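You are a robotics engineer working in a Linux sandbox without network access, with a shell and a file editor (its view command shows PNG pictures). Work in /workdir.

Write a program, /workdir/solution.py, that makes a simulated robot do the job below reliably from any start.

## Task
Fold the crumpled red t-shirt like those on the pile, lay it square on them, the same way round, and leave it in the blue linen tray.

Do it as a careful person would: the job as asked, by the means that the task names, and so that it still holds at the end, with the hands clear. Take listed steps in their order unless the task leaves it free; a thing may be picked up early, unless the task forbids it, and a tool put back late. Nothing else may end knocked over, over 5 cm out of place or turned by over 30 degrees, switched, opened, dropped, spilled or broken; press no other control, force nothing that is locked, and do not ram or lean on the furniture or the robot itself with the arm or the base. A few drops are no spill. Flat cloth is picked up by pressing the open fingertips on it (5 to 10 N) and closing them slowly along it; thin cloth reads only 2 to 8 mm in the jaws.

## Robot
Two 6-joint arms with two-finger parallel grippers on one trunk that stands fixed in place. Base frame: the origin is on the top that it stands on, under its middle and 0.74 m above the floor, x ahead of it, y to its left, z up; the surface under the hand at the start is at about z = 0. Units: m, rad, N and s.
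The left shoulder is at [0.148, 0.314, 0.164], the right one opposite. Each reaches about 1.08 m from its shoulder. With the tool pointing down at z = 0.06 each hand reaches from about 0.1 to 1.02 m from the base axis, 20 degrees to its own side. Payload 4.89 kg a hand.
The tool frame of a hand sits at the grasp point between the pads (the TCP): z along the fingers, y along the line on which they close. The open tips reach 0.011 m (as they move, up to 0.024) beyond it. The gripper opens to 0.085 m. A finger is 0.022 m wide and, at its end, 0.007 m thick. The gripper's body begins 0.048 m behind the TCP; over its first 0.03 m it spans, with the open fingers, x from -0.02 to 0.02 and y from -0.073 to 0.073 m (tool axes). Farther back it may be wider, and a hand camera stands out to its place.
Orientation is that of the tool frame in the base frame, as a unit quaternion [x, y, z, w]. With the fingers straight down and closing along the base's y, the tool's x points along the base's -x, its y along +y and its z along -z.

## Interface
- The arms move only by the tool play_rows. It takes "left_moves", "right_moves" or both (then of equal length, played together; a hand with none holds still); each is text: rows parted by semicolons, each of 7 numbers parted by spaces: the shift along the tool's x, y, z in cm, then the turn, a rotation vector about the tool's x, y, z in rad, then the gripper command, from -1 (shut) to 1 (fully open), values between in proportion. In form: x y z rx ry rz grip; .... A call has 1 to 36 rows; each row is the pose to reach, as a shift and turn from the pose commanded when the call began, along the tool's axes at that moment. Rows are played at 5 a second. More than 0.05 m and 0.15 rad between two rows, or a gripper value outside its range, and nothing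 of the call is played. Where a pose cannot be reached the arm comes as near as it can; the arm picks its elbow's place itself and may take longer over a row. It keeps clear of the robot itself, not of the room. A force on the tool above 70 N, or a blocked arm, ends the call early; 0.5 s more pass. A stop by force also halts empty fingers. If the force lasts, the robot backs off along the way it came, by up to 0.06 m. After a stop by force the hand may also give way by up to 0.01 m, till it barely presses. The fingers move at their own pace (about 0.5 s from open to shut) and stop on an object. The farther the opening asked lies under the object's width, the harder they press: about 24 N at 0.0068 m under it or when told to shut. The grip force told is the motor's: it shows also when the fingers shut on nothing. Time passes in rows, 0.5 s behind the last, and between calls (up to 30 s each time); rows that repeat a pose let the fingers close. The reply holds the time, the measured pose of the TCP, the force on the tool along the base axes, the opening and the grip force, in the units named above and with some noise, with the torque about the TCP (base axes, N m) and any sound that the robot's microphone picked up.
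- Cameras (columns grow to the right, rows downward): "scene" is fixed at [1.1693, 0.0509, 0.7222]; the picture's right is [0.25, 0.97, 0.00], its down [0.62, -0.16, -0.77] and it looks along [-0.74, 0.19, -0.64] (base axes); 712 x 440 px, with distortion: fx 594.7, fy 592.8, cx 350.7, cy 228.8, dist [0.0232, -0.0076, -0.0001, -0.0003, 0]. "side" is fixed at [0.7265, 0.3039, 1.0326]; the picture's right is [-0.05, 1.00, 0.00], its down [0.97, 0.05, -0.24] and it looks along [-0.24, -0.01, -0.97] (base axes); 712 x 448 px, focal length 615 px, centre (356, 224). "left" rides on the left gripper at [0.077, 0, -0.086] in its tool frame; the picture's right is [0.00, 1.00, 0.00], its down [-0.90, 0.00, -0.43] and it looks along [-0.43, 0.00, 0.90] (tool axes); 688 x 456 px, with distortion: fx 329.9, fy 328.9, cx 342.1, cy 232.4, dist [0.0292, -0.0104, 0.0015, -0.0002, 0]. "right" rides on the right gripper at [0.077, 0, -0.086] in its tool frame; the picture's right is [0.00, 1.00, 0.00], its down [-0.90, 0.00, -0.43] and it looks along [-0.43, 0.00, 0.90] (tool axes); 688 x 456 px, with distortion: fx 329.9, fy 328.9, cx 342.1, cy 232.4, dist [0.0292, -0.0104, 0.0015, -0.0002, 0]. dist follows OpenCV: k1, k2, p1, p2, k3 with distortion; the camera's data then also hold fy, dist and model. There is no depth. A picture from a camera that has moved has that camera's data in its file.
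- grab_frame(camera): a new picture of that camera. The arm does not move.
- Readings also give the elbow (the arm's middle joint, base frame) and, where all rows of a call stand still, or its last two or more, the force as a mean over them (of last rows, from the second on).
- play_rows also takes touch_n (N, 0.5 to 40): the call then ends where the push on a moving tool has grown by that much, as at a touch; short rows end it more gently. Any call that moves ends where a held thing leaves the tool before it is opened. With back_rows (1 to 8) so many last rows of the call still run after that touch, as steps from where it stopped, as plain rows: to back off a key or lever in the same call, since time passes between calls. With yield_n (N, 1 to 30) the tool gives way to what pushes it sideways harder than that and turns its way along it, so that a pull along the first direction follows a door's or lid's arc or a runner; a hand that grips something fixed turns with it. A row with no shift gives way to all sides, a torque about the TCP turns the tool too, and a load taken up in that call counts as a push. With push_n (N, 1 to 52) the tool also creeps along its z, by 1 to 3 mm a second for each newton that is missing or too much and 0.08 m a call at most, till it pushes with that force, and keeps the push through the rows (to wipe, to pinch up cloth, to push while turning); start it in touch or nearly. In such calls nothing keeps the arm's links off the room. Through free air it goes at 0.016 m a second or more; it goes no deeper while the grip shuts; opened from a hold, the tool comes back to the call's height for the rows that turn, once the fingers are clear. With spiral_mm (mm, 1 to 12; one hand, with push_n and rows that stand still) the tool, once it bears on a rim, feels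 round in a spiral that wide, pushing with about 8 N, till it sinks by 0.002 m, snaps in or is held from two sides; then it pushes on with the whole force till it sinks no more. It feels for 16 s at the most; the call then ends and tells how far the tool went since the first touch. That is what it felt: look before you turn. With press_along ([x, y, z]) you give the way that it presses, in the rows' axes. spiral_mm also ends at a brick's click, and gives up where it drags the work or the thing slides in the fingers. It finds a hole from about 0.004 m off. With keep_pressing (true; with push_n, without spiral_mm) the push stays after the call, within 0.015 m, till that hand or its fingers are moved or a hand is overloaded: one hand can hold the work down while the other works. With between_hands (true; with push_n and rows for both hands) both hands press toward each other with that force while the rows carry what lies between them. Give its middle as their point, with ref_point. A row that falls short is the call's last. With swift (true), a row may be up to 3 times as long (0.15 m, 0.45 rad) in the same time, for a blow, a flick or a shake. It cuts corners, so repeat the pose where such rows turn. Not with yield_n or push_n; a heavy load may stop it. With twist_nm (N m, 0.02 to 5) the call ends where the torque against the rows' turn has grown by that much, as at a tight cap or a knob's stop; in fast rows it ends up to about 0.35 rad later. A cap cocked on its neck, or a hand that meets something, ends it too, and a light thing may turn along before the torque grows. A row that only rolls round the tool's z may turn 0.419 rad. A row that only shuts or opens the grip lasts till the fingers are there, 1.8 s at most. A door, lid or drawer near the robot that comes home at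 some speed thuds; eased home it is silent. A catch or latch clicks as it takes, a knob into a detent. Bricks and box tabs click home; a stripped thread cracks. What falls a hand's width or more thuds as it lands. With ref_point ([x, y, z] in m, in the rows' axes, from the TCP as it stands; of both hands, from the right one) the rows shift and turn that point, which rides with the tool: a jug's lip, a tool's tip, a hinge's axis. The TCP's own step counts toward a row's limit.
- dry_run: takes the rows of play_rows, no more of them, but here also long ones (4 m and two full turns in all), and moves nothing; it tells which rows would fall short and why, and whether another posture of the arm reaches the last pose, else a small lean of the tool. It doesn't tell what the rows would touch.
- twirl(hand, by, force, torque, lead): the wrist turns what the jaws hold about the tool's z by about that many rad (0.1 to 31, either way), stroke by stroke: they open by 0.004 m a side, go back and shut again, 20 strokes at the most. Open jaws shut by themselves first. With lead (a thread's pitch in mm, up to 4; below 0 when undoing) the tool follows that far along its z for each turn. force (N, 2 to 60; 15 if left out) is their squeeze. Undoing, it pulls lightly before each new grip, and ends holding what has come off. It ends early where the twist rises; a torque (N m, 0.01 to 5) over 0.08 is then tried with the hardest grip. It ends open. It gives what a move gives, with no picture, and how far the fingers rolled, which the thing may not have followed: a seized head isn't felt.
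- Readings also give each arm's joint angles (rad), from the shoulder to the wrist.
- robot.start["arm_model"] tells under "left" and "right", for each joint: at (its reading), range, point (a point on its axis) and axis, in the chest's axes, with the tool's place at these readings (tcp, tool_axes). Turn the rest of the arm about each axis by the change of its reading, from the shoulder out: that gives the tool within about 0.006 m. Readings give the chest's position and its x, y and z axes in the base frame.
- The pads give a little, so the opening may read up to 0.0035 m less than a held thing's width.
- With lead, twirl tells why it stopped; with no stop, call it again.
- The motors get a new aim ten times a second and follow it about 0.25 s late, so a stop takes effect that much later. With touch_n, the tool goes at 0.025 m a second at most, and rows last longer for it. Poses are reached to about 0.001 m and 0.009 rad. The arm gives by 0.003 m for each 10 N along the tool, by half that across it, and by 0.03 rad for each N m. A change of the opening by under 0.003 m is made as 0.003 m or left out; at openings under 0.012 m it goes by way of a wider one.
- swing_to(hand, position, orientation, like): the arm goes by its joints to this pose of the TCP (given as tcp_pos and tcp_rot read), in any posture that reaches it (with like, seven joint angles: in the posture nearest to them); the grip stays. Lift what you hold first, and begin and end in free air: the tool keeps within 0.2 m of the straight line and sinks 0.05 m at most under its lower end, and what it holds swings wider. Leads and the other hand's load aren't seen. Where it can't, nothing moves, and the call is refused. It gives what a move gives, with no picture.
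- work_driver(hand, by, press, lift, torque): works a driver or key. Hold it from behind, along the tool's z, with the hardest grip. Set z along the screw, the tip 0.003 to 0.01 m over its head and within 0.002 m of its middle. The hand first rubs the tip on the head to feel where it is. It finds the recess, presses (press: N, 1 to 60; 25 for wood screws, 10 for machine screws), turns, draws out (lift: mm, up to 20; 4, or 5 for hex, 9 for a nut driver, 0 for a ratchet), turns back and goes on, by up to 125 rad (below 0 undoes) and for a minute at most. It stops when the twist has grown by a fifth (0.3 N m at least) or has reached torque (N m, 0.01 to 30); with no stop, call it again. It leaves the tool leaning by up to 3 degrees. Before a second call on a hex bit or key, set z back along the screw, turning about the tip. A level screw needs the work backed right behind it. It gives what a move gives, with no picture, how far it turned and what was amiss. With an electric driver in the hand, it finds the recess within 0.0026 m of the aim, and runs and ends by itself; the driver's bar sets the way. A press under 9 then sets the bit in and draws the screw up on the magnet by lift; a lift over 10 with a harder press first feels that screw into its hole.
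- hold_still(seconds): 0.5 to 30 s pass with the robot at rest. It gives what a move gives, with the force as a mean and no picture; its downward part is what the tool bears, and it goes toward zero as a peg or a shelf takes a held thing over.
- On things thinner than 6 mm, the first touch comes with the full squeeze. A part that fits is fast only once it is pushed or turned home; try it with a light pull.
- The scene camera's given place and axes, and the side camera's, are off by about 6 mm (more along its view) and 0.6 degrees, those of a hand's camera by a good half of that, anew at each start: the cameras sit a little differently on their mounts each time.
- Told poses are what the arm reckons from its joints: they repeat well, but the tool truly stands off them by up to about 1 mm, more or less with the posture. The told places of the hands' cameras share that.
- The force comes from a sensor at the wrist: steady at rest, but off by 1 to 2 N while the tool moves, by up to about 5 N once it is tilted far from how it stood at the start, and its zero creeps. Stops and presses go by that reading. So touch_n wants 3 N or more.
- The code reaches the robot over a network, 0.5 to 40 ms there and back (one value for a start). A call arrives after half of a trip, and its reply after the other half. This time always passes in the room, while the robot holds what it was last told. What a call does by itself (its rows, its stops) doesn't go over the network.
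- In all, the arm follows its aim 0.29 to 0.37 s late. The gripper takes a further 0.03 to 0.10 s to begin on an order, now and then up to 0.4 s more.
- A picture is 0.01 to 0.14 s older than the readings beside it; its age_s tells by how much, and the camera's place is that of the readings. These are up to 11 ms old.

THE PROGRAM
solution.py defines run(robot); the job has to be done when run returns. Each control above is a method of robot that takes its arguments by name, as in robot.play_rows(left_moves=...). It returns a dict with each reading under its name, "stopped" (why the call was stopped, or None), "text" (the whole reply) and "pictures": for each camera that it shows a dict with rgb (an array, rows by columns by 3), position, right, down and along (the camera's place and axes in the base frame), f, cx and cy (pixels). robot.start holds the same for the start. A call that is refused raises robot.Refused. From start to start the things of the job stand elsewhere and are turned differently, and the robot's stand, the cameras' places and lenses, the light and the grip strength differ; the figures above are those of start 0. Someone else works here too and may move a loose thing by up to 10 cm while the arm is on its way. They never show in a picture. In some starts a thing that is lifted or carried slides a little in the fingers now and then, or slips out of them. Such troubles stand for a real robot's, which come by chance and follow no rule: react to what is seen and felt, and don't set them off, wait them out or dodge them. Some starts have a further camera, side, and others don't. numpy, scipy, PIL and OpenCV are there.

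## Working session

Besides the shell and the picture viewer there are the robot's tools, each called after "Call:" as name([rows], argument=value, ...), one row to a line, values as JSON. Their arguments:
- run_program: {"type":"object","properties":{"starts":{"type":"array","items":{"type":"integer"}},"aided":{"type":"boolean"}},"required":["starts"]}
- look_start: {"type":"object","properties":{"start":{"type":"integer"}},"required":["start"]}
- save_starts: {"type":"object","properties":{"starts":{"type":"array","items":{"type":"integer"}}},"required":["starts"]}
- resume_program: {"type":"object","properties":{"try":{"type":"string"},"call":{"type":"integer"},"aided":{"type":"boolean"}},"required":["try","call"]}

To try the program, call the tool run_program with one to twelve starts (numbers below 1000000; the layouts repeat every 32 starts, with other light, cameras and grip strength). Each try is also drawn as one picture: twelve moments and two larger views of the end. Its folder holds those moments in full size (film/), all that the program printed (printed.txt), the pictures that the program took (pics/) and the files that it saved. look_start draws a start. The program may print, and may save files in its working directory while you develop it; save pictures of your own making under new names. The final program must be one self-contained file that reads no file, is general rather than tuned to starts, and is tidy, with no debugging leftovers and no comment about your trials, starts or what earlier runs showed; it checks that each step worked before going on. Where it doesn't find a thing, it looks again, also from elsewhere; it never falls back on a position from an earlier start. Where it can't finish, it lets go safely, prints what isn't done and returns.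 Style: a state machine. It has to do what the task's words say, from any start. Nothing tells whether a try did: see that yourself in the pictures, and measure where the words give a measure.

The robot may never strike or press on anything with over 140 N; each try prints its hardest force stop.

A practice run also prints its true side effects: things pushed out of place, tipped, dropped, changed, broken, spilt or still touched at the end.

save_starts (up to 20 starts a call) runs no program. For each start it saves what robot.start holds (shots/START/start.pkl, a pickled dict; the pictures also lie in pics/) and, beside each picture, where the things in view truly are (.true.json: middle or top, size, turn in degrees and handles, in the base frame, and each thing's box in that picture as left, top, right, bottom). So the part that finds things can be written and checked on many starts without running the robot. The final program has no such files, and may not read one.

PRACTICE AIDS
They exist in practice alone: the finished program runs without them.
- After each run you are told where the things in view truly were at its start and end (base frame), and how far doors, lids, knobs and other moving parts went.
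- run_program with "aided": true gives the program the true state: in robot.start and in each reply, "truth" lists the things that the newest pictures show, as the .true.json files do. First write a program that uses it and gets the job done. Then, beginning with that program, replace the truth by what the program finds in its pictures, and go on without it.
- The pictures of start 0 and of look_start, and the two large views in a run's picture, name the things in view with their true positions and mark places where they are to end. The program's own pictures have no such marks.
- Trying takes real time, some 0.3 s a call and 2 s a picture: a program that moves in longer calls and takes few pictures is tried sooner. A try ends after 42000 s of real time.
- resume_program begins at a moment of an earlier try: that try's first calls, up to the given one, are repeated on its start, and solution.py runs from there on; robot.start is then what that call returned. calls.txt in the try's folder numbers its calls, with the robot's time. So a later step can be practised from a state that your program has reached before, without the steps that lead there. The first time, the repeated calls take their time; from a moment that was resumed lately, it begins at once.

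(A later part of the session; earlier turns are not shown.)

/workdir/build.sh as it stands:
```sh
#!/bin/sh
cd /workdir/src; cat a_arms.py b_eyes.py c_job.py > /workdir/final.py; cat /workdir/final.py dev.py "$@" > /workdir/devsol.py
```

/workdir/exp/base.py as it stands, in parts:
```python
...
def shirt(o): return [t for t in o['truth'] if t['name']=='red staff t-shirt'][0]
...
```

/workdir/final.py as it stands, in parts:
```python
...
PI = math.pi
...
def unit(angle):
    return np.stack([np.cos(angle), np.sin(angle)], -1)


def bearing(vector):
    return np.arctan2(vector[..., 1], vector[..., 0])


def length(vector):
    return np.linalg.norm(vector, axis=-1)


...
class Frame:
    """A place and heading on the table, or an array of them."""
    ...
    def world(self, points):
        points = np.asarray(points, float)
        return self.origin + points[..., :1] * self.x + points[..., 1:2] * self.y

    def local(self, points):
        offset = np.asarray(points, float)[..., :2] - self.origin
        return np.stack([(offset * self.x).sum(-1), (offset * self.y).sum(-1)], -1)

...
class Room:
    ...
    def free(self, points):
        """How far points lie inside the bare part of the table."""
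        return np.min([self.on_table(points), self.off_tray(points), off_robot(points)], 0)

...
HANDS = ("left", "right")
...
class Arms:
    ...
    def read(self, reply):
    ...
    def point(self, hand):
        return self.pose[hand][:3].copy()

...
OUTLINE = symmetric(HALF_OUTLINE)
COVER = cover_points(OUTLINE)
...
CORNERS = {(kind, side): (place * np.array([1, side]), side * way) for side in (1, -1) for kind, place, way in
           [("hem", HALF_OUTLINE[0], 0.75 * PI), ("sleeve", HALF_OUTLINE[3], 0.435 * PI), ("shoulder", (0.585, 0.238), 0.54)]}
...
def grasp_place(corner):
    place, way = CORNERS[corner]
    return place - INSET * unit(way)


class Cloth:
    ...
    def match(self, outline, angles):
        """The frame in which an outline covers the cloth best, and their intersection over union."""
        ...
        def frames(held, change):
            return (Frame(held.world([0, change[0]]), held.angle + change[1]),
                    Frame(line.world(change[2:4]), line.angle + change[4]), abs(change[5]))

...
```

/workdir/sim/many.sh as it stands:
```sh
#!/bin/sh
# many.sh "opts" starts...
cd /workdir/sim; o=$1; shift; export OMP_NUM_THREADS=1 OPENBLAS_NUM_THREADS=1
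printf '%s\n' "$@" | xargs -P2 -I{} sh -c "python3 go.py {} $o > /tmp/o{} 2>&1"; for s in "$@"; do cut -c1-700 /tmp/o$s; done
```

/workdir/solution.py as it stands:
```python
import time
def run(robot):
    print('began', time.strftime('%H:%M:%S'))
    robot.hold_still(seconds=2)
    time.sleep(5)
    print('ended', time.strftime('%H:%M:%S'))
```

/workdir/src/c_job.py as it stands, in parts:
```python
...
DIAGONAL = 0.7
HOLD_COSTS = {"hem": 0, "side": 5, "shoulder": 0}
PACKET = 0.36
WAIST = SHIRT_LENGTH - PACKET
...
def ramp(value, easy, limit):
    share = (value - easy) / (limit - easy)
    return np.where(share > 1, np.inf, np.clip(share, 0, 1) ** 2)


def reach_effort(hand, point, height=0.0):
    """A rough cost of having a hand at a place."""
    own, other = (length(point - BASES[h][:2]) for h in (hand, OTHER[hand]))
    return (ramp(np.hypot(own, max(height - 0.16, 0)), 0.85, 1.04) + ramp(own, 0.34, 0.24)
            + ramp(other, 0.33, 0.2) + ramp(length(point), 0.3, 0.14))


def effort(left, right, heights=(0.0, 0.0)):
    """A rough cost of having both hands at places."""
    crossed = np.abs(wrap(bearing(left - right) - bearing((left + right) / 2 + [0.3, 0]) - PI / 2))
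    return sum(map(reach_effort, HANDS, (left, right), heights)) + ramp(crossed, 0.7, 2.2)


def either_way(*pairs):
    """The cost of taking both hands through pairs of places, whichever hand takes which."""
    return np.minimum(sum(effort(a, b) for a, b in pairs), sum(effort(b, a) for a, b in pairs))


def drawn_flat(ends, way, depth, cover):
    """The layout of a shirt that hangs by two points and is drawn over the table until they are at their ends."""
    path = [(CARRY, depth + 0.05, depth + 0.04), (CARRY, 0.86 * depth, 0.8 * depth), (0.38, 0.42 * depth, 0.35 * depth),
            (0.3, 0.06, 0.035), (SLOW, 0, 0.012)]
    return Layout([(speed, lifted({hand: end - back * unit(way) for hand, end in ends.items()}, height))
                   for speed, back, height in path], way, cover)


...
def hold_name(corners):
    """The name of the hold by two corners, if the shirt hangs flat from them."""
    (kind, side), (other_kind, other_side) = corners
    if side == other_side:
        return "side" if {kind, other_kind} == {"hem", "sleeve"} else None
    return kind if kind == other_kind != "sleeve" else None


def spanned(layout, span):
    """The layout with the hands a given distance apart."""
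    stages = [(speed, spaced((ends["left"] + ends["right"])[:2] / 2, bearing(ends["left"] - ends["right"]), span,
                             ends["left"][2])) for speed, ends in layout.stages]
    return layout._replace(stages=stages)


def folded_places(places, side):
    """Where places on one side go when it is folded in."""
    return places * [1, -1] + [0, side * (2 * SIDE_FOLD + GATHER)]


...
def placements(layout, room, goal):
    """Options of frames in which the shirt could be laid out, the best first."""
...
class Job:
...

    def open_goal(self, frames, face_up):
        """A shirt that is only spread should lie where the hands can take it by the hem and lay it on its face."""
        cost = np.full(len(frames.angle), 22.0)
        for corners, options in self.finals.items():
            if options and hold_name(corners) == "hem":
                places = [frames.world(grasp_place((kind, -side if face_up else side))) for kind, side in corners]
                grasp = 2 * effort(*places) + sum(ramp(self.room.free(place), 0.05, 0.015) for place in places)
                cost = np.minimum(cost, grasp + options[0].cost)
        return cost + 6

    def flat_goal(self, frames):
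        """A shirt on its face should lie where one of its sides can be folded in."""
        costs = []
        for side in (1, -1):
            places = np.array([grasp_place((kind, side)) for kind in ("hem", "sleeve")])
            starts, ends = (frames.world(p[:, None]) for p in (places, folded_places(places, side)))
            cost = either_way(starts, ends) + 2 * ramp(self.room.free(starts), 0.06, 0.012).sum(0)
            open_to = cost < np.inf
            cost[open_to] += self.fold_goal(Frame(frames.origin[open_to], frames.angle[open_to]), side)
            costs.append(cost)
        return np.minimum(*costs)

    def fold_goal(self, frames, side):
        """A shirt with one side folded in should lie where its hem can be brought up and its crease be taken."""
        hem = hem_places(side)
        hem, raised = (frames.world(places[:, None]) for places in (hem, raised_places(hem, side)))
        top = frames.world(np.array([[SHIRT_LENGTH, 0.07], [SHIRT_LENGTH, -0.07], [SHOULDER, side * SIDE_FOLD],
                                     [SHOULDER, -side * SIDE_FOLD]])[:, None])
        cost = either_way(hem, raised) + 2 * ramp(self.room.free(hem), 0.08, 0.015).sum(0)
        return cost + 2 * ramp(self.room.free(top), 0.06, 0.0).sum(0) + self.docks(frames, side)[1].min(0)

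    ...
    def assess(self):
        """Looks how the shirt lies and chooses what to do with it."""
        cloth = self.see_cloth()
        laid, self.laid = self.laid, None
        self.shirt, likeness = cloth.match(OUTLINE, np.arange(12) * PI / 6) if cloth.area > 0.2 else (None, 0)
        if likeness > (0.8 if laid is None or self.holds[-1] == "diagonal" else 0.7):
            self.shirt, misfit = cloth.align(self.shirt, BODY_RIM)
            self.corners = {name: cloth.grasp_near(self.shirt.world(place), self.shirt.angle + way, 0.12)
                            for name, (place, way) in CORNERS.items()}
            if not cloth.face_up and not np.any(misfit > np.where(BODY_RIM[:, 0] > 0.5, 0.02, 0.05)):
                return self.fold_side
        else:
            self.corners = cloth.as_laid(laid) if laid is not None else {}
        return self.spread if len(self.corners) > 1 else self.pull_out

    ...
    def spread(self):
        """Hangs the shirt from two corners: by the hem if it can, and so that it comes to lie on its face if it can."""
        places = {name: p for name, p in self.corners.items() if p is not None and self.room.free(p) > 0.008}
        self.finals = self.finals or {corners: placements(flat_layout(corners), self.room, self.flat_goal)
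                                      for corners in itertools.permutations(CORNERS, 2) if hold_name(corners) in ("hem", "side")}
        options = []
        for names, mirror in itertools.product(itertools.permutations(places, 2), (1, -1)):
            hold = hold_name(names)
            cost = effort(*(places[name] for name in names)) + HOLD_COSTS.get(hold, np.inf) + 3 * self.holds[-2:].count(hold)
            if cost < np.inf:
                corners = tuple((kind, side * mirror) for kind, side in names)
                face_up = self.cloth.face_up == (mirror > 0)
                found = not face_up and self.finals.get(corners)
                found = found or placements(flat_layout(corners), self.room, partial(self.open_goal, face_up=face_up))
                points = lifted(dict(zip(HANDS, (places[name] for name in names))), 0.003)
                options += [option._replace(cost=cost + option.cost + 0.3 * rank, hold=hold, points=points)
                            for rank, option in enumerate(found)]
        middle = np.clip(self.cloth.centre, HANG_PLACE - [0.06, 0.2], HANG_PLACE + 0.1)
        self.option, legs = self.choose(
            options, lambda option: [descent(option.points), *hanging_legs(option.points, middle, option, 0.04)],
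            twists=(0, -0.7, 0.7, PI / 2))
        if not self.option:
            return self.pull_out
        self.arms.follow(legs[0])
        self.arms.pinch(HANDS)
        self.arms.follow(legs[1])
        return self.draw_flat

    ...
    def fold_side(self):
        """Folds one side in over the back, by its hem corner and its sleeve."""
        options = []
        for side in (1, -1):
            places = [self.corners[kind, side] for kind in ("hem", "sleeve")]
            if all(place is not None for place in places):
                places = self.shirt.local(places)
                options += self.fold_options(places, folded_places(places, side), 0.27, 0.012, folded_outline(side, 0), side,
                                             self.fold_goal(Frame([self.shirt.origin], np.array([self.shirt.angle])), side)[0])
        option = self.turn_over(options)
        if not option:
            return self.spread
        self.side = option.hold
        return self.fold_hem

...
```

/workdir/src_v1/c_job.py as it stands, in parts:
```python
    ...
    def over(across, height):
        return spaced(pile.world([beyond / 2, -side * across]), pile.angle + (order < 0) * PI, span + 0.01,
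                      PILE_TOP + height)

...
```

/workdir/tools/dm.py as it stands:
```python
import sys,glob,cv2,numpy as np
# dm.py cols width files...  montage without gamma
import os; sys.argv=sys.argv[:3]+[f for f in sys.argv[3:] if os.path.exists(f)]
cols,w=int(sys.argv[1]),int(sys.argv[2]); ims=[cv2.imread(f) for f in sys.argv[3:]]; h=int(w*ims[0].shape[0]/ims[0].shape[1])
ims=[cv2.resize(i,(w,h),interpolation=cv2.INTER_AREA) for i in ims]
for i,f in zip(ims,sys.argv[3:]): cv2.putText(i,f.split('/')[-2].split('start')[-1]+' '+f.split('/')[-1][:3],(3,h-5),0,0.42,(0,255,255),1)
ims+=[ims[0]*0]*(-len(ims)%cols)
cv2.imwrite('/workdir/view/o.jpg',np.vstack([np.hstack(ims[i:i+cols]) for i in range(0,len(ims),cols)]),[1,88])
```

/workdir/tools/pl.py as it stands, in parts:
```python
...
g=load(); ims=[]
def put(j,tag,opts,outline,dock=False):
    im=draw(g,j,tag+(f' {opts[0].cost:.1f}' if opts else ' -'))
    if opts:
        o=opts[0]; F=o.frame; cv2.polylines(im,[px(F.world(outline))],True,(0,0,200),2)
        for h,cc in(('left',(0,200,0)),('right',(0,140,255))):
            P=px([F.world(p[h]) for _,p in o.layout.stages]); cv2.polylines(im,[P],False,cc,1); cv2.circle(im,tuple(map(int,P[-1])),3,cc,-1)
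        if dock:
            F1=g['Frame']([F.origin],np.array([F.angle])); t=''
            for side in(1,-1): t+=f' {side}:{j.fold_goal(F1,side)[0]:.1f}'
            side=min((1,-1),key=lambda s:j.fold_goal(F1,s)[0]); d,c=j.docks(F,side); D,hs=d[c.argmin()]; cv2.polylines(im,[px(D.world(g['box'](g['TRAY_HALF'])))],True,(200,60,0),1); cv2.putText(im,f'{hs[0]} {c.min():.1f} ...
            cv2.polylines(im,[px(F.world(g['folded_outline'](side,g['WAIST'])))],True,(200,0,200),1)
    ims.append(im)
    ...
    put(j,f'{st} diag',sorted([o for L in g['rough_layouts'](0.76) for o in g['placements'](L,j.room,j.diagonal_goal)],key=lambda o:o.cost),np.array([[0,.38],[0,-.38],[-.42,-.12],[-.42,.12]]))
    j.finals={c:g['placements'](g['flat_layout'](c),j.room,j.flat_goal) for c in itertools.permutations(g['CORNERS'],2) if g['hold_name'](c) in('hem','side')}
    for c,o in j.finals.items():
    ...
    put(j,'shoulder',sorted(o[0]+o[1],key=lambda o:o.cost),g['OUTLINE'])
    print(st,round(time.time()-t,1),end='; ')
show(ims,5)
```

View /workdir/view/o.jpg

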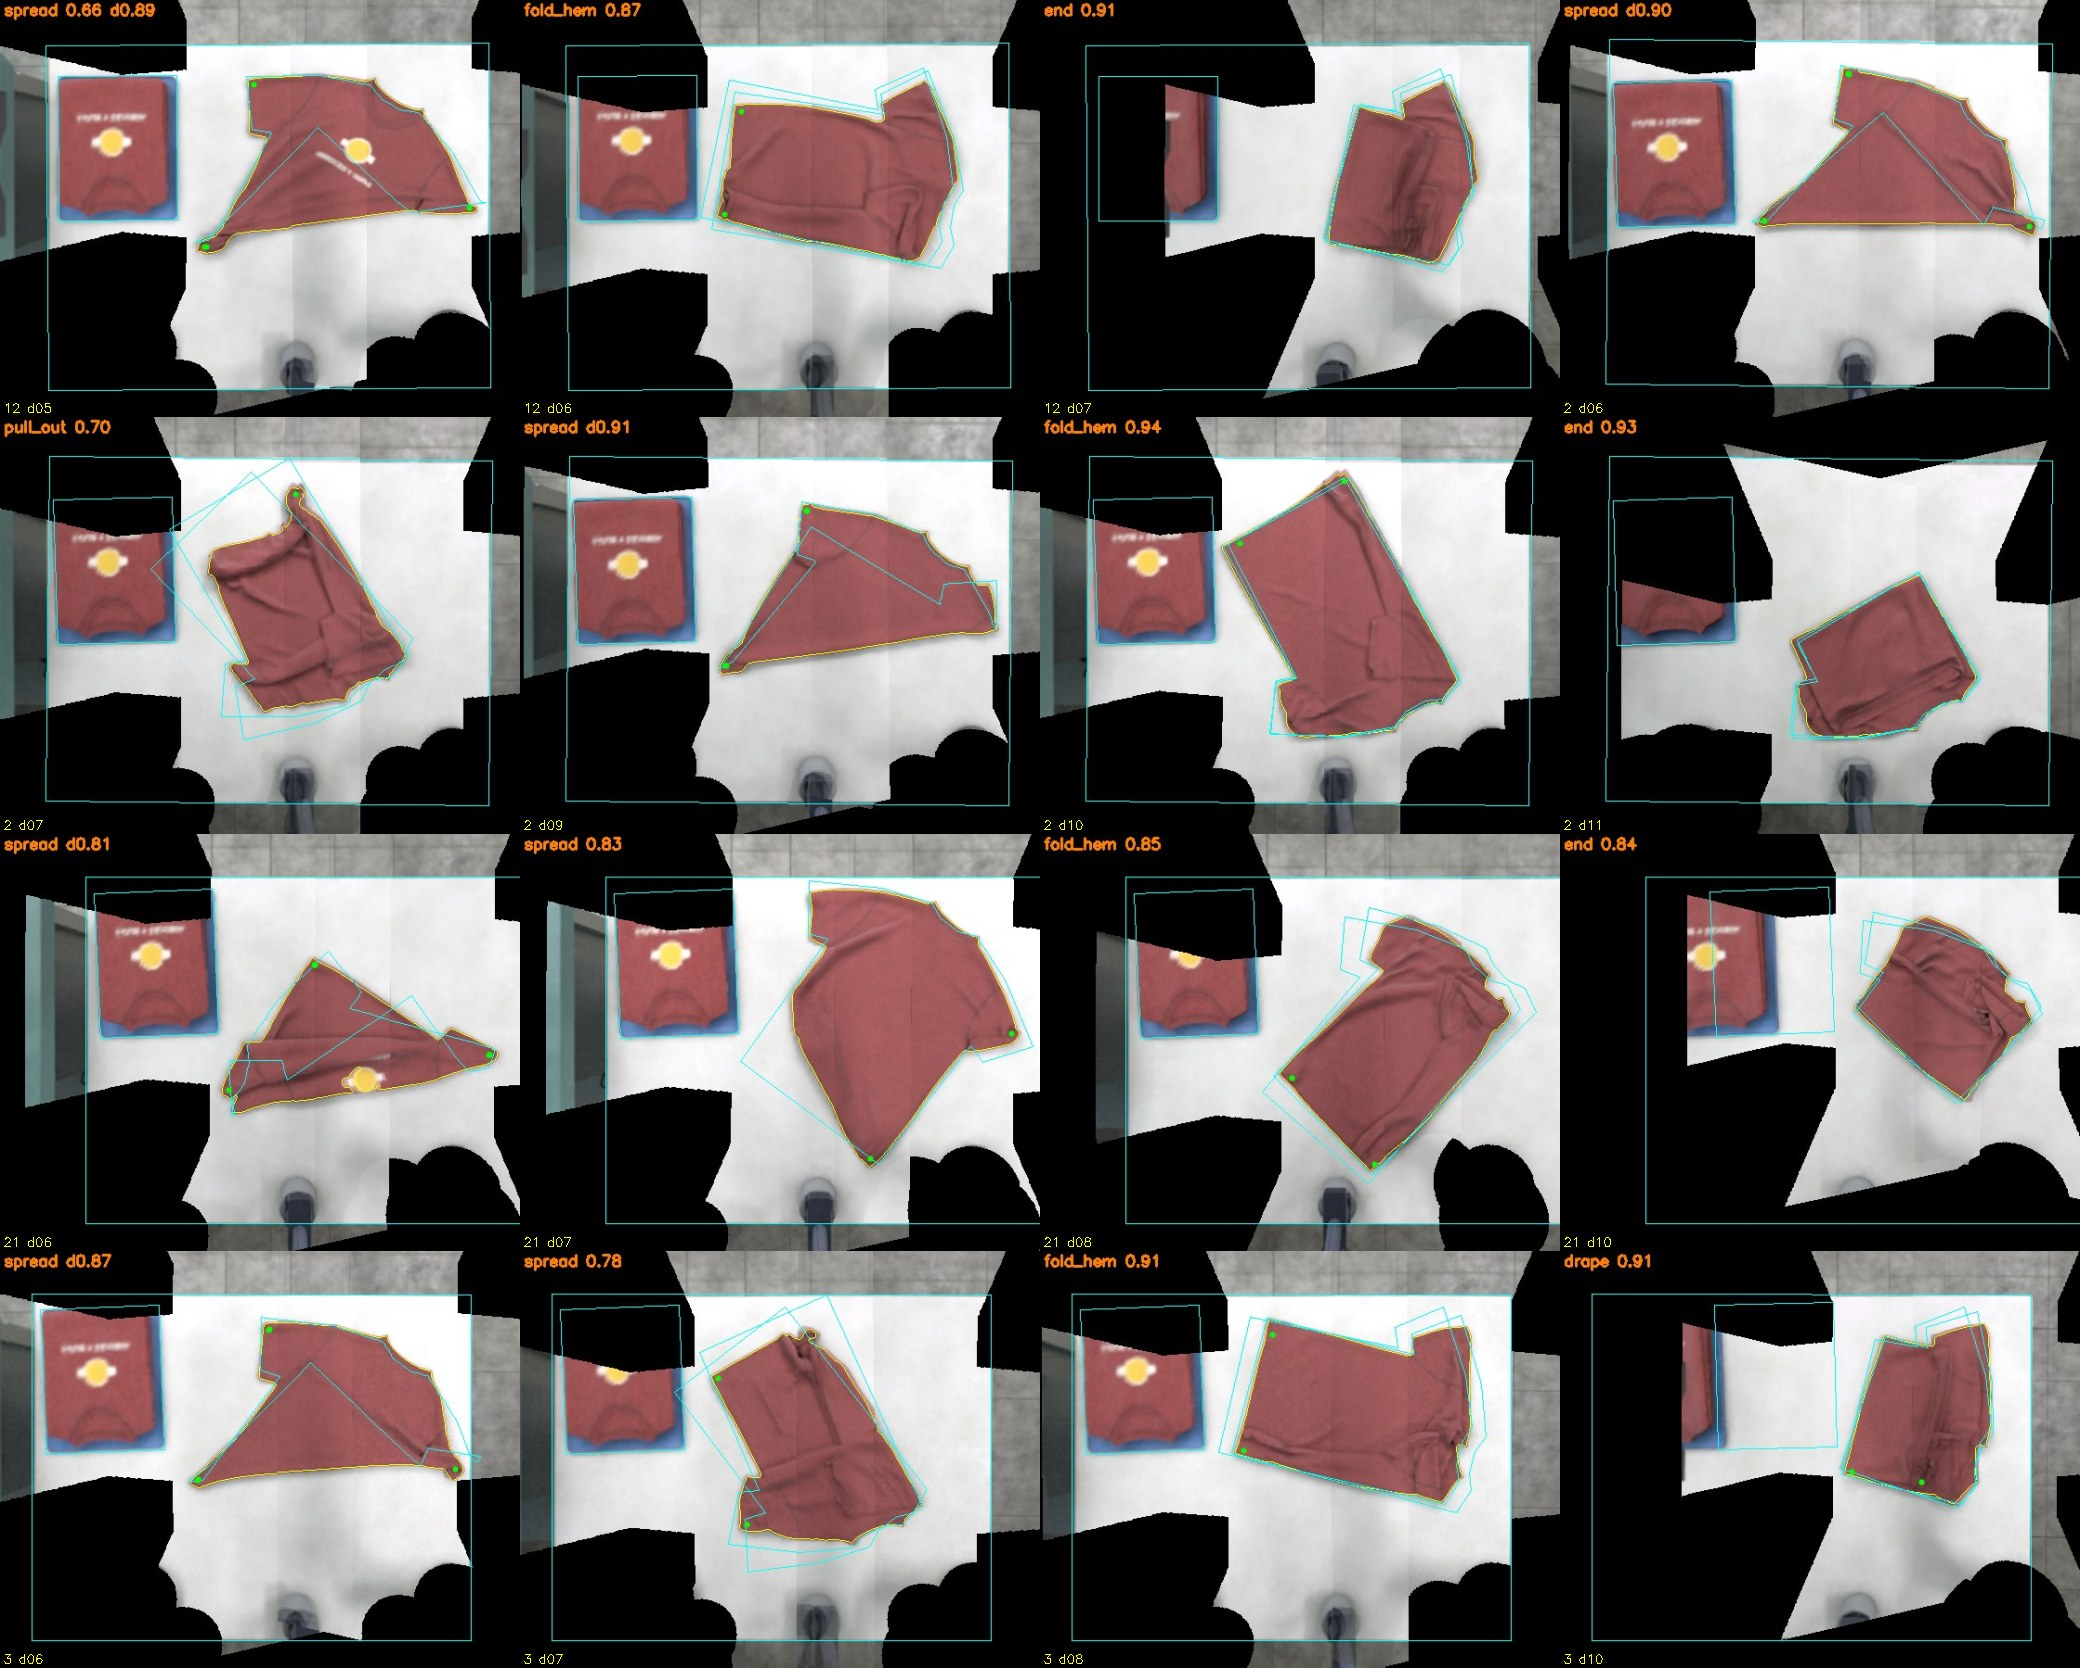

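```bash
cd /workdir; grep -n "^def \|    def " runs/008_start1/solution.py | sed -n 68,125p | tr '\n' ' '; echo; sed -n '/^def flat_layout/,/^def push_ways/p' runs/008_start1/solution.py | head -120; sed -n '/    def lay(/,/    def move_tray/p;/    def spread(/,/    def fold_side/p' runs/008_start1/solution.py; grep -A14 "STATE spread" runs/008_start1/log.txt | cut -c1-200
```

```text
733:    def tips(self): 746:    def edge(self, frame, start, way): 771:def ramp(value, easy, limit): 776:def reach_effort(hand, point, height=0.0): 783:def effort(left, right, heights=(0.0, 0.0)): 789:def either_way(*pairs): 794:def mirrored(point, axis, at): 800:def folded_outline(side, hem): 807:def half_folded(side): 812:def hem_places(side): 816:def edge_places(side): 820:def fold_effort(shirt, side, room, dock): 837:def drape_effort(dock): 843:def drape_hands(dock): 848:def held_places(layout, back, height, slope): 856:def placements(layout, room, goal): 858:    def kept(frames, cost): 881:def trail_lines(hand, room): 895:def flat_layout(corners): 902:def rough_layouts(span): 910:def pair_step(speed, left, right, grip=SHUT, leans=ANY_LEAN, pause=0.0): 916:def lifted(points, height): 920:def descent(points, height=0.003): 926:def spaced(middle, angle, span, height): 930:def swing(points, target, heights): 939:def lay_steps(points, layout, frame): 953:def arc_steps(points, targets, rise, height): 964:def drape_steps(points, collar_hand, side, pile, beyond): 972:    def over(across, height): 983:def push_ways(tray, axis, distance): 993:    def at(speed, ahead, height, turn): 1004:def camera_aim(place, target, yaw): 1012:def rest_aim(hand): 1021:    def __init__(self, robot): 1034:    def look(self, targets, height, keep=()): 1049:    def look_around(self, centre, height=0.68, spread=0.17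): 1053:    def see_cloth(self, height=0.68, spread=0.17): 1069:    def see_tray(self): 1081:    def first_way(self, ways, **options): 1095:    def plan_turn(self, places, targets, rise, height): 1104:    def plan_side_fold(self, side): 1111:    def plan_cross_fold(self, places, fold): 1115:    def plan_drape(self, grasps, side, pile, beyond): 1121:    def can_fold(self, side): 1137:    def pinch_and_carry(self, approach, carry): 1143:    def stretch(self, limit): 1151:    def lay(self, options): 1166:    def folding_goal(self, frames): 1169:    def open_goal(self, frames): 1175:    def move_tray(self, target): 1197:    def survey(self): 1217:    def make_room(self): 1232:    def assess(self): 1249:    def pull_out(self): 1271:    def trail(self): 1289:    def take_far_end(self): 1314:    def lay_open(self): 1316:        def goal(frames): 
def flat_layout(corners):
    """The layout of a shirt that is held by both corners of its hem, or by those of one side."""
    (_, side), (_, other) = corners.values()
    way, depth = (side * PI / 2, 0.55) if side == other else (PI, 0.65)
    return Layout({hand: grasp_place(corner) for hand, corner in corners.items()}, way, depth, COVER)


def rough_layouts(span):
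    """The layouts of a shirt that is held by any two points."""
    depth = np.interp(span, [0.5, 0.72], [0.62, 0.47])
    cover = cover_points(np.array([[0, span / 2], [0, -span / 2], [-depth, -0.17], [-depth, 0.17]]))
    return [Layout({"left": np.array([0, y]), "right": np.array([0, -y])}, 0.0, depth, cover)
            for y in (span / 2, -span / 2)]


def pair_step(speed, left, right, grip=SHUT, leans=ANY_LEAN, pause=0.0):
    """A step of both hands, which head along the line between them."""
    yaw = wrap(bearing(np.subtract(left, right)), PI / 2)
    return Step(speed, {"left": Aim(left, yaw, grip, leans), "right": Aim(right, yaw, grip, leans)}, pause)


def lifted(points, height):
    return {hand: np.array([*point[:2], height]) for hand, point in points.items()}


def descent(points, height=0.003):
    """Steps that bring the half open fingers of both hands down on two places."""
    return [pair_step(speed, **lifted(points, z), grip=AJAR, leans=BOTH_TIPS_DOWN)
            for speed, z in [(FAST, height + HOVER), (0.25, height + 0.025), (0.08, height)]]


def spaced(middle, angle, span, height):
    return lifted({"left": middle + unit(angle) * span / 2, "right": middle - unit(angle) * span / 2}, height)


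def swing(points, target, heights):
    """Steps that carry two held points to a target in a turn about their middle."""
    (a, u), (b, v) = (((p["left"] + p["right"])[:2] / 2, (p["left"] - p["right"])[:2]) for p in (points, target))
    start, end = wrap(bearing(u), PI / 2), wrap(bearing(v), PI / 2)
    return [pair_step(CARRY, **spaced(a + (b - a) * share, start + (end - start) * share,
                                      length(u) + (length(v) - length(u)) * share, height))
            for share, height in heights]


def lay_steps(points, layout, frame):
    """Steps that take the hanging shirt out, let it down and draw it flat."""
    depth, steps = layout.depth, []
    for speed, *stage in [(CARRY, depth + 0.05, depth + 0.04, PI / 2), (CARRY, 0.88 * depth, 0.66 * depth, 1.0),
                          (0.38, 0.42 * depth, 0.29 * depth, 0.5), (0.3, 0.06, 0.035, 0.1), (SLOW, 0, 0.008, 0)]:
        ends = {hand: np.array([*frame.world(p), p[2]]) for hand, p in held_places(layout, *stage).items()}
        if steps:
            steps.append(pair_step(speed, **ends))
        else:
            steps = swing(points, ends, [(share, depth + 0.08) for share in (0.02, 0.33, 0.66)])
            steps.append(pair_step(speed, **ends, pause=0.4))
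    return steps


def arc_steps(points, targets, rise, height):
    """Steps that turn two pinched points over to their targets in low arcs."""
    steps = []
    for angle in np.linspace(0, PI, 7)[1:]:
        ends = {hand: np.array([*(p + (targets[hand] - p) * (1 - math.cos(angle)) / 2),
                                height + rise * length(targets[hand] - p) * math.sin(angle)])
                for hand, p in points.items()}
        steps.append(pair_step(SLOW if angle > 3 else 0.28, **ends))
    return steps


def drape_steps(points, collar_hand, side, pile, beyond):
    """Steps that lift the half folded shirt by its folded side and let it down on the pile in a zigzag.

    beyond tells how much farther the shirt goes past the collar's hand than past the other one.
    """
    span = length(points["left"] - points["right"])
    order = 1 if collar_hand == "right" else -1

    def over(across, height):
        return spaced(pile.world([beyond / 2, -side * across]), pile.angle + (order < 0) * PI, span + 0.01,
                      PILE_TOP + height)

    steps = swing(points, over(-0.08, 0.52), [(0.05, 0.2), (0.15, 0.45), (0.4, 0.57), (0.7, 0.57)])
    for speed, across, height, pause in [(CARRY, -0.08, 0.52, 1.0), (0.2, 0.18, 0.29, 0.2), (0.2, 0.02, 0.18, 0),
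                                         (0.2, -0.09, 0.07, 0), (0.1, -0.125, 0.022, 0)]:
        steps.append(pair_step(speed, **over(across, height), pause=pause))
    return steps


def push_ways(tray, axis, distance):
    def lay(self, options):
        """Lays the hanging shirt out in the first of some placements that the arms can serve."""
        points = {hand: self.arms.point(hand) for hand in HANDS}
        for _, layout, frame in sorted(options, key=lambda option: option[0])[:25]:
            try:
                leg = self.arms.plan(lay_steps(points, layout, frame))[1][0]
            except NoWay:
                continue
            self.arms.follow(leg)
            self.laid = np.array([self.arms.point(hand)[:2] for hand in HANDS])
            self.expected = frame.world(layout.cover.mean(0))
            self.arms.release()
            return
        raise NoWay("there is no room to lay the shirt out")

    def folding_goal(self, frames):
        return np.minimum(*[fold_effort(frames, side, self.room, self.dock) for side in (-1, 1)])

    def open_goal(self, frames):
        """The cost of a place where the shirt is only spread: its corners should lie where hands can take them."""
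        sides = [[frames.world(grasp_place((kind, side))) for kind in ("hem", "sleeve")] for side in (1, -1)]
        return 6 + sum(np.minimum(effort(*pair) + sum(ramp(self.room.free(p), 0.05, 0.015) for p in pair), 4)
                       for pair in sides)

    def move_tray(self, target):
    def spread(self):
        """Takes the shirt by the hem or by one side and draws it flat, on its face where it can be folded."""
        cloth, arms = self.cloth, self.arms
        places = {name: p for name, p in self.corners.items() if p is not None and self.room.free(p) > 0.008}
        options = []
        for names, mirror in itertools.product(itertools.permutations(places, 2), (1, -1)):
            (kind, side), (other_kind, other_side) = names
            hold = "side" if side == other_side else "hem" if kind == other_kind == "hem" else None
            points = dict(zip(HANDS, (places[name] for name in names)))
            cost = effort(**points) + 3 * self.holds[-2:].count(hold)
            if hold and cost < np.inf:
                layout = flat_layout({hand: (kind, side * mirror) for hand, (kind, side) in zip(HANDS, names)})
                found = placements(layout, self.room, self.folding_goal) if cloth.face_up == (mirror < 0) else []
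                found = found or [(c + 10, f) for c, f in placements(layout, self.room, self.open_goal)]
                options += [(cost + c + 0.1 * rank, hold, points, layout, found)
                            for rank, (c, _) in enumerate(found[:1])]
        for _, hold, points, layout, found in sorted(options, key=lambda option: option[0]):
            span = length(layout.ends["left"] - layout.ends["right"])
            hanging = spaced(HANG_PLACE, PI / 2, min(span, length(points["left"] - points["right"])) - 0.02, 0)
            hang = swing(points, hanging, [(0.3, 0.3), (1, layout.depth + 0.1)])
            for _, frame in found[:12:3]:
                try:
                    approach, hang, _ = arms.plan(descent(points), hang, lay_steps(hanging, layout, frame),
                                                  twists=(0, -0.7, 0.7, PI / 2))[1]
                except NoWay:
                    continue
                arms.follow(approach)
                arms.pinch(HANDS)
                arms.follow(hang)
                self.holds.append(hold)
                taut = self.stretch(span + 0.06)
                if taut < span:
                    middle = sum(layout.ends.values()) / 2
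                    layout = layout._replace(ends={hand: middle + (end - middle) * (taut - 0.01) / span
                                                   for hand, end in layout.ends.items()})
                self.lay([(cost, layout, frame) for cost, frame in found])
                return self.assess
        return self.pull_out

    def fold_side(self):
 2650s t= 86.7 #45 STATE spread
 2695s t= 92.1 #46   play  | [0.322, 0.262, 0.027] F[-2.7, -1.1, 14.3] g0.0439 | [0.697, 0.01, 0.027] F[-0.3, 0.1, 0.9] g0.0428
 2979s t= 98.4 #47   play push_n | [0.324, 0.262, 0.029] F[0.5, -0.5, 7.2] g0.0029 | [0.698, 0.01, 0.027] F[0.3, 0.1, 6.4] g0.0043
 3079s t=101.3 #48   play  | [0.476, 0.217, 0.669] F[0.0, -0.3, -0.8] g0.0029 | [0.475, -0.22, 0.668] F[0.5, 0.1, -0.6] g0.0043
 3230s t=105.4 #50   play touch_n | [0.477, 0.289, 0.668] F[-0.1, -4.4, -0.5] g0.0029 | [0.475, -0.291, 0.668] F[0.7, 3.9, -0.5] g0.0043 STOP stopped in row 8 (left hand): the force on the tool change
 3487s t=111.6 #52   play  | [0.351, 0.327, 0.032] F[1.6, -1.8, 6.2] g0.0029 | [0.121, -0.142, 0.029] F[3.2, -0.2, 9.1] g0.0023
 3608s t=114.6 #54   play  | [0.351, 0.328, 0.14] F[0.2, -0.5, -0.6] g0.0428 | [0.121, -0.142, 0.137] F[0.0, -0.2, -0.4] g0.0425
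 3608s t=114.6 #54 STATE assess
 3645s t=119.0 #55   play  | [0.483, 0.176, 0.578] F[0.2, -0.6, -0.4] g0.0851 | [0.484, -0.276, 0.576] F[-0.3, -0.4, -0.1] g0.0851
 3647s t=119.0 #56     truth open 0.91 neck [0.401, -0.329, 0.002] own [[0.359, 0.34, 0.028], [0.73, 0.261, 0.002], [0.771, -0.28, 0.001], [0.087, -0.146, 0.021]] top 0.033
 3649s t=119.0 #57   cloth area 0.313 hidden 0.0000 up False at [0.463, -0.037]
 3650s t=119.0 #57   match (0.522,0.305,260.0) iou 0.907
 3650s t=119.0 #57   shortfall 0.018
 3653s t=119.0 #57 STATE fold_side
 3712s t=126.6 #58   play  | [0.35, 0.305, 0.026] F[-0.5, -0.9, 3.5] g0.0425 | [0.107, -0.14, 0.026] F[-0.6, -1.7, 8.4] g0.0432
```

```bash
cd /workdir; python3 - <<'E'
p='src/c_job.py'; s=open(p).read()
s=s.replace('''HOLD_COSTS = {"hem": 0, "side": 5, "shoulder": 0}
''','''# The pairs of corners from which the shirt hangs open, with the cost of the creases that each leaves.
HOLD_COSTS = {("hem", "hem"): 0, ("hem", "shoulder"): 0, ("hem", "sleeve"): 7}
''')
a=s.index("def flat_layout(corners):"); b=s.index("def spanned(")
s=s[:a]+'''def hold_of(corners):
    """The kinds of two corners, if the shirt hangs open from them."""
    kinds, sides = zip(*sorted(corners))
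    return kinds if kinds in HOLD_COSTS and (sides[0] == sides[1]) == (kinds[0] != kinds[1]) else None


def flat_layout(corners):
    """The layout of a shirt that is held by its hem or by one side."""
    ends = dict(zip(HANDS, map(grasp_place, corners)))
    way = bearing(ends["left"] - ends["right"]) + PI / 2
    way += PI * ((COVER.mean(0) - ends["left"]) @ unit(way) > 0)
    cover = COVER[(COVER - ends["left"]) @ unit(way) < 0.04]
    return drawn_flat(ends, way, ((ends["left"] - OUTLINE) @ unit(way)).max() - 0.015, cover)


'''+s[b:]
a=s.index("    def open_goal("); b=s.index("    def fold_goal(")
s=s[:a]+'''    def open_goal(self, frames, face_up):
        """A shirt that is only spread should lie where the hands can take it again and lay it on its face."""
        cost = np.full(len(frames.angle), 25.0)
        for corners, options in self.finals.items():
            for mirror in (-1 if face_up else 1,) * bool(options):
                places = [frames.world(grasp_place((kind, side * mirror))) for kind, side in corners]
                grasp = 2 * effort(*places) + sum(ramp(self.room.free(place), 0.05, 0.015) for place in places)
                cost = np.minimum(cost, grasp + options[0].cost + HOLD_COSTS[hold_of(corners)])
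        return cost + 8

    def flat_goal(self, frames, corners):
        """A shirt on its face should lie where a side can be folded in; a held shoulder lets its sleeve fall over."""
        costs = []
        for side in [side for side in (1, -1) if ("shoulder", side) not in corners]:
            places = np.array([grasp_place((kind, side)) for kind in ("hem", "sleeve")])
            starts, ends = (frames.world(p[:, None]) for p in (places, folded_places(places, side)))
            cost = either_way(starts, ends) + 2 * ramp(self.room.free(starts), 0.06, 0.012).sum(0)
            open_to = cost < np.inf
            cost[open_to] += self.fold_goal(Frame(frames.origin[open_to], frames.angle[open_to]), side)
            costs.append(cost)
        return np.min(costs, 0)

'''+s[b:]
s=s.replace('''        self.finals = self.finals or {corners: placements(flat_layout(corners), self.room, self.flat_goal)
                                      for corners in itertools.permutations(CORNERS, 2) if hold_name(corners) in ("hem", "side")}
''','''        self.finals = self.finals or {corners: placements(flat_layout(corners), self.room, partial(self.flat_goal, corners=corners))
                                      for corners in itertools.permutations(CORNERS, 2) if hold_of(corners)}
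''')
s=s.replace("hold = hold_name(names)","hold = hold_of(names)").replace("+ 3 * self.holds[-2:].count(hold)","+ 2 * max(self.holds[-3:].count(hold) - 1, 0)")
s=s.replace('''        """Hangs the shirt from two corners: by the hem if it can, and so that it comes to lie on its face if it can."""''','''        """Hangs the shirt from two corners, if it can so that it comes to lie on its face."""''')
s=s.replace('''            for mirror in (-1 if face_up else 1,) * bool(options):
                places = [frames.world(grasp_place((kind, side * mirror))) for kind, side in corners]''','''            if options:
                places = [frames.world(grasp_place((kind, -side if face_up else side))) for kind, side in corners]''')
s=s.replace('''        self.shirt, likeness = cloth.match(OUTLINE, np.arange(12) * PI / 6) if cloth.area > 0.2 else (None, 0)
        if likeness > (0.8 if laid is None or self.holds[-1] == "diagonal" else 0.7):''','''        drawn = laid is not None and self.holds[-1] in HOLD_COSTS
        angles = [self.shirt.angle] if drawn else np.arange(12) * PI / 6
        self.shirt, likeness = cloth.match(OUTLINE, angles) if cloth.area > 0.2 else (None, 0)
        if likeness > (0.68 if drawn else 0.8):''')
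s=s.replace('''            if all(place is not None for place in places):
                places = self.shirt.local(places)
''','''            if all(place is not None for place in places) and side * self.shirt.local(places[1])[1] > 0.29:
                places = self.shirt.local(places)
''')
open(p,'w').write(s)
p='tools/pl.py'; s=open(p).read()
a=s.index("    j.finals="); b=s.index("    print(st,round")
s=s[:a]+'''    j.finals={c:g['placements'](g['flat_layout'](c),j.room,lambda f:j.flat_goal(f,c)) for c in itertools.permutations(g['CORNERS'],2) if g['hold_of'](c)}
    for c,o in j.finals.items():
        if g['hold_of'](c)==('hem','shoulder'): put(j,f'L={c[0][0]} {c[0][1]}',o,g['OUTLINE'],c)
'''+s[b:]
s=s.replace("side=min((1,-1),key=lambda s:j.fold_goal(F1,s)[0])","side=-dock[0][1]").replace("j.flat_goal(F1)","j.flat_goal(F1,dock)")
open('tools/pl.py','w').write(s)
E
./build.sh; python3 tools/pl.py 3 7 21 0 22 8
```

```text
3 1.5; 7 1.3; 21 1.6; 0 1.4; 22 1.6; 8 1.4; 
```

View /workdir/view/o.jpg

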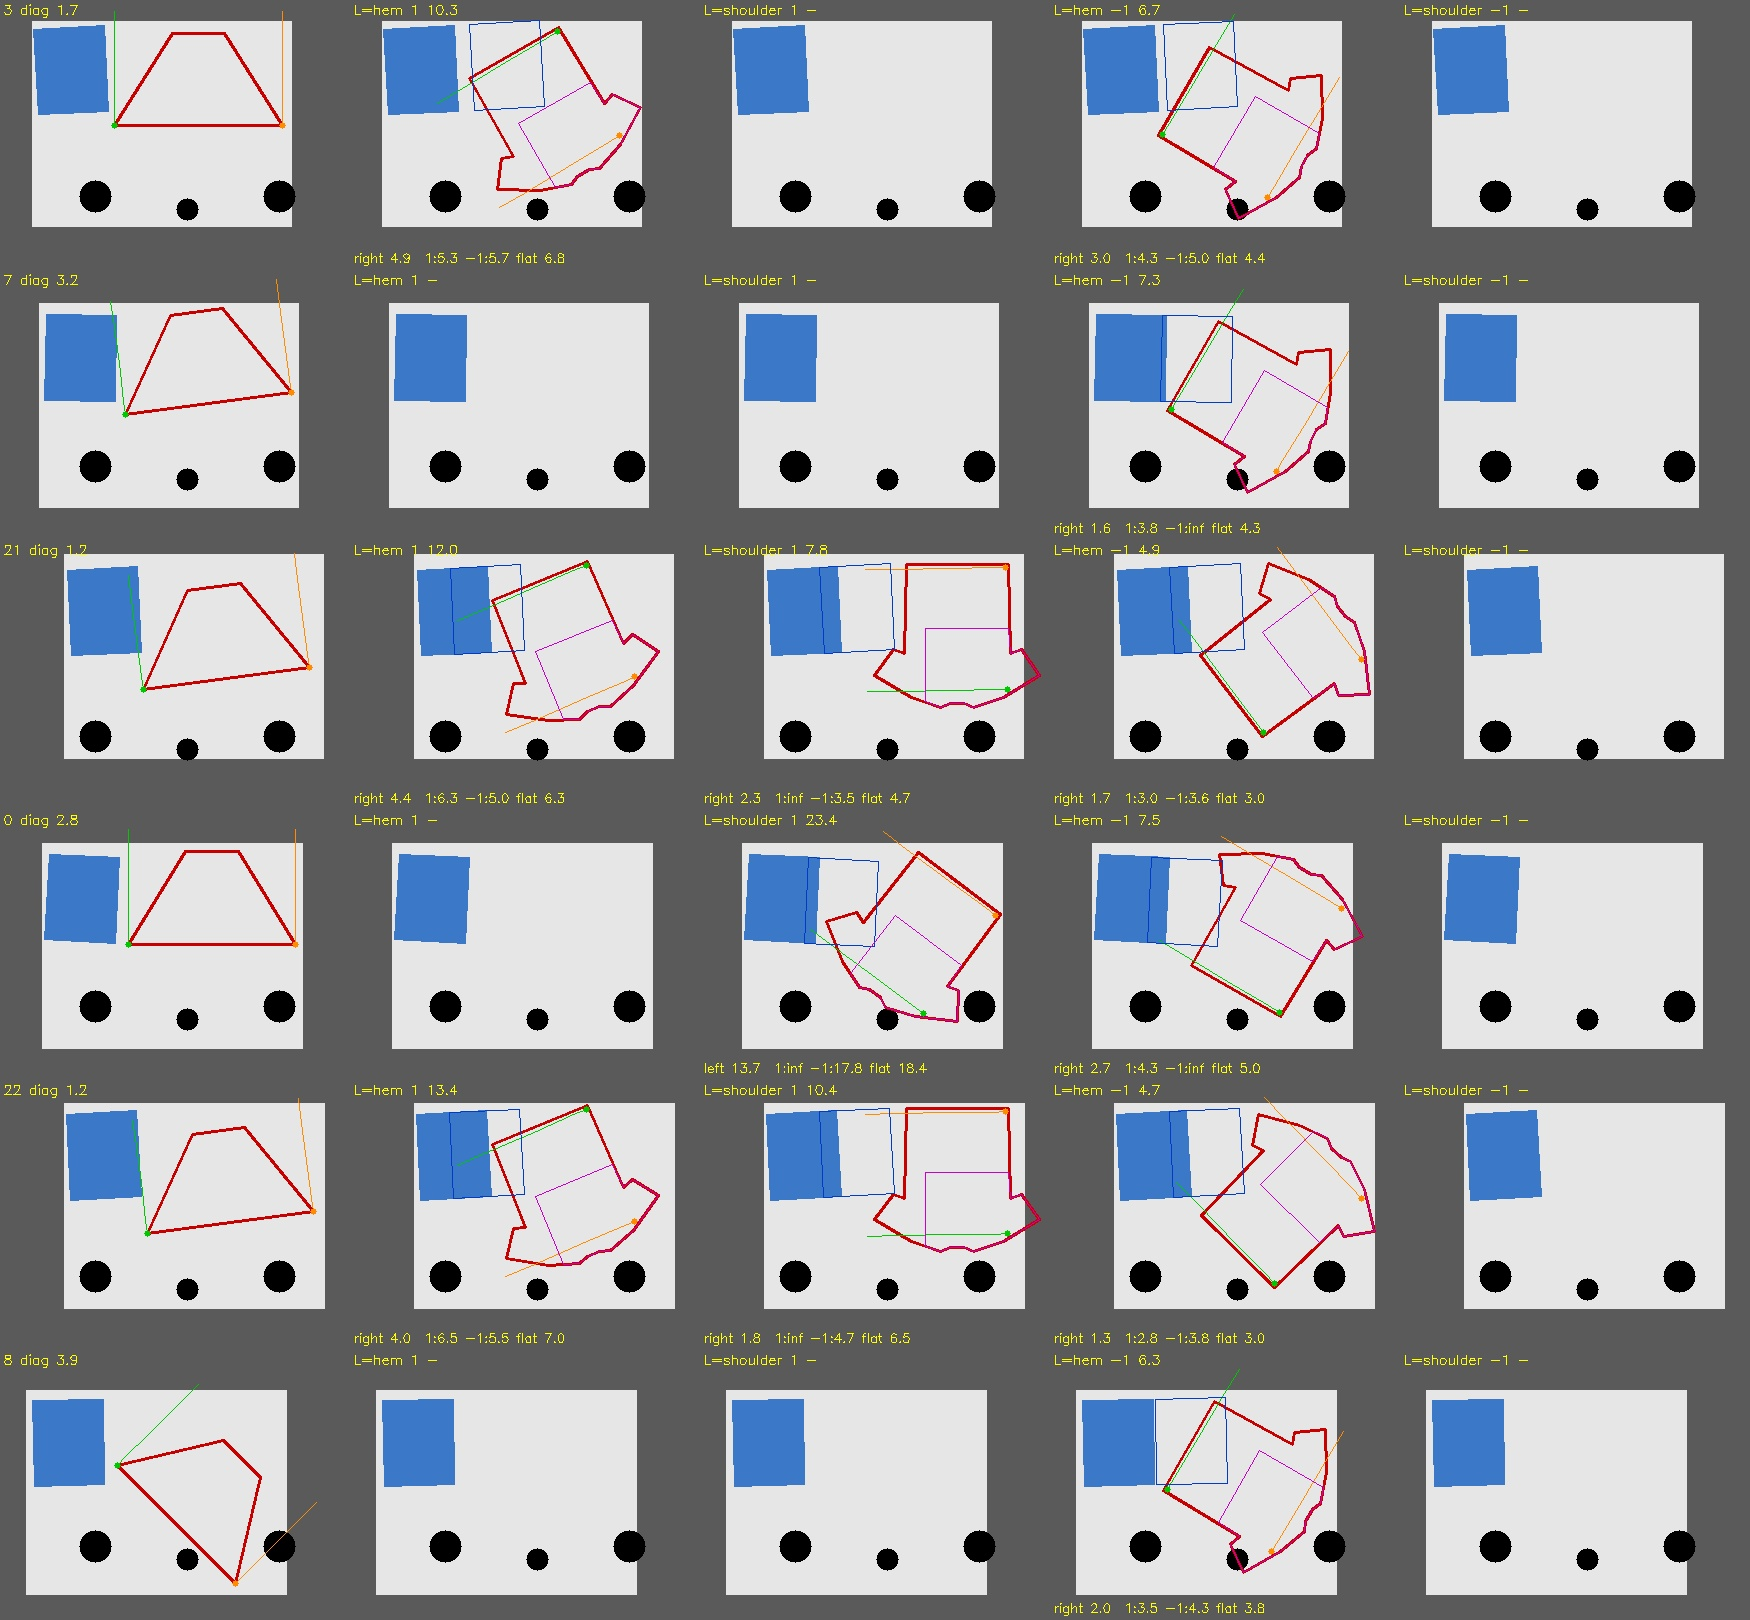

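```bash
cd /workdir; python3 - <<'E'
p='src/c_job.py'; s=open(p).read()
s=s.replace('''            + ramp(other, 0.33, 0.2) + ramp(length(point), 0.3, 0.14))''','''            + ramp(other, 0.33, 0.2) + ramp(length(point), 0.3, 0.14) + 5 * ramp(point[..., 0], 0.2, -0.15))''')
open(p,'w').write(s)
E
./build.sh; time sim/many.sh "states=11 'flat=(0.5,-0.06,90,1)'" 8 7;  time sim/many.sh "states=11 'flat=(0.5,-0.06,-100,-1)'" 0 22; rm -f view/o.jpg; python3 tools/dm.py 5 420 sim/out/8/d0[3-7]*.jpg sim/out/7/d0[3-7]*.jpg sim/out/0/d0[3-7]*.jpg sim/out/22/d0[3-7]*.jpg
```

```text
8 21s t=54 (np.False_, 'tray 0.000 edges(near far right left) [ 24.  -30.3  66.3 -74.2] fill 0.00 neck [-0.319 -0.616  0.097] up False top 0.705') [(54.0, 'slip right 25 N')]
   survey assess fold_side spread draw_flat assess fold_side spread draw_flat assess spread [spread the cloth slipped out of the right hand]
7 21s t=61 (np.False_, 'tray 0.000 edges(near far right left) [ 29.9  -8.2  68.6 -29.7] fill 0.34 neck [-0.283 -0.794  0.002] up False top 0.035') []
   survey assess fold_side spread draw_flat assess spread draw_flat assess spread draw_flat
0 22s t=76 (np.False_, 'tray 0.263 edges(near far right left) [-2.2 -1.  -0.2  2. ] fill 0.83 neck [-0.074 -0.048  0.079] up True top 0.082') []
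   survey assess spread draw_flat assess fold_side fold_hem measure fetch_tray drape check
22 19s t=64 (np.False_, 'tray 0.000 edges(near far right left) [ 43.5 -11.7  83.4 -38.7] fill 0.11 neck [-0.127 -0.854  0.003] up False top 0.031') []
   survey assess spread draw_flat assess spread draw_flat assess spread draw_flat assess
real	0m25.984s
user	0m45.227s
sys	0m1.455s

real	0m23.191s
user	0m41.654s
sys	0m1.262s
```

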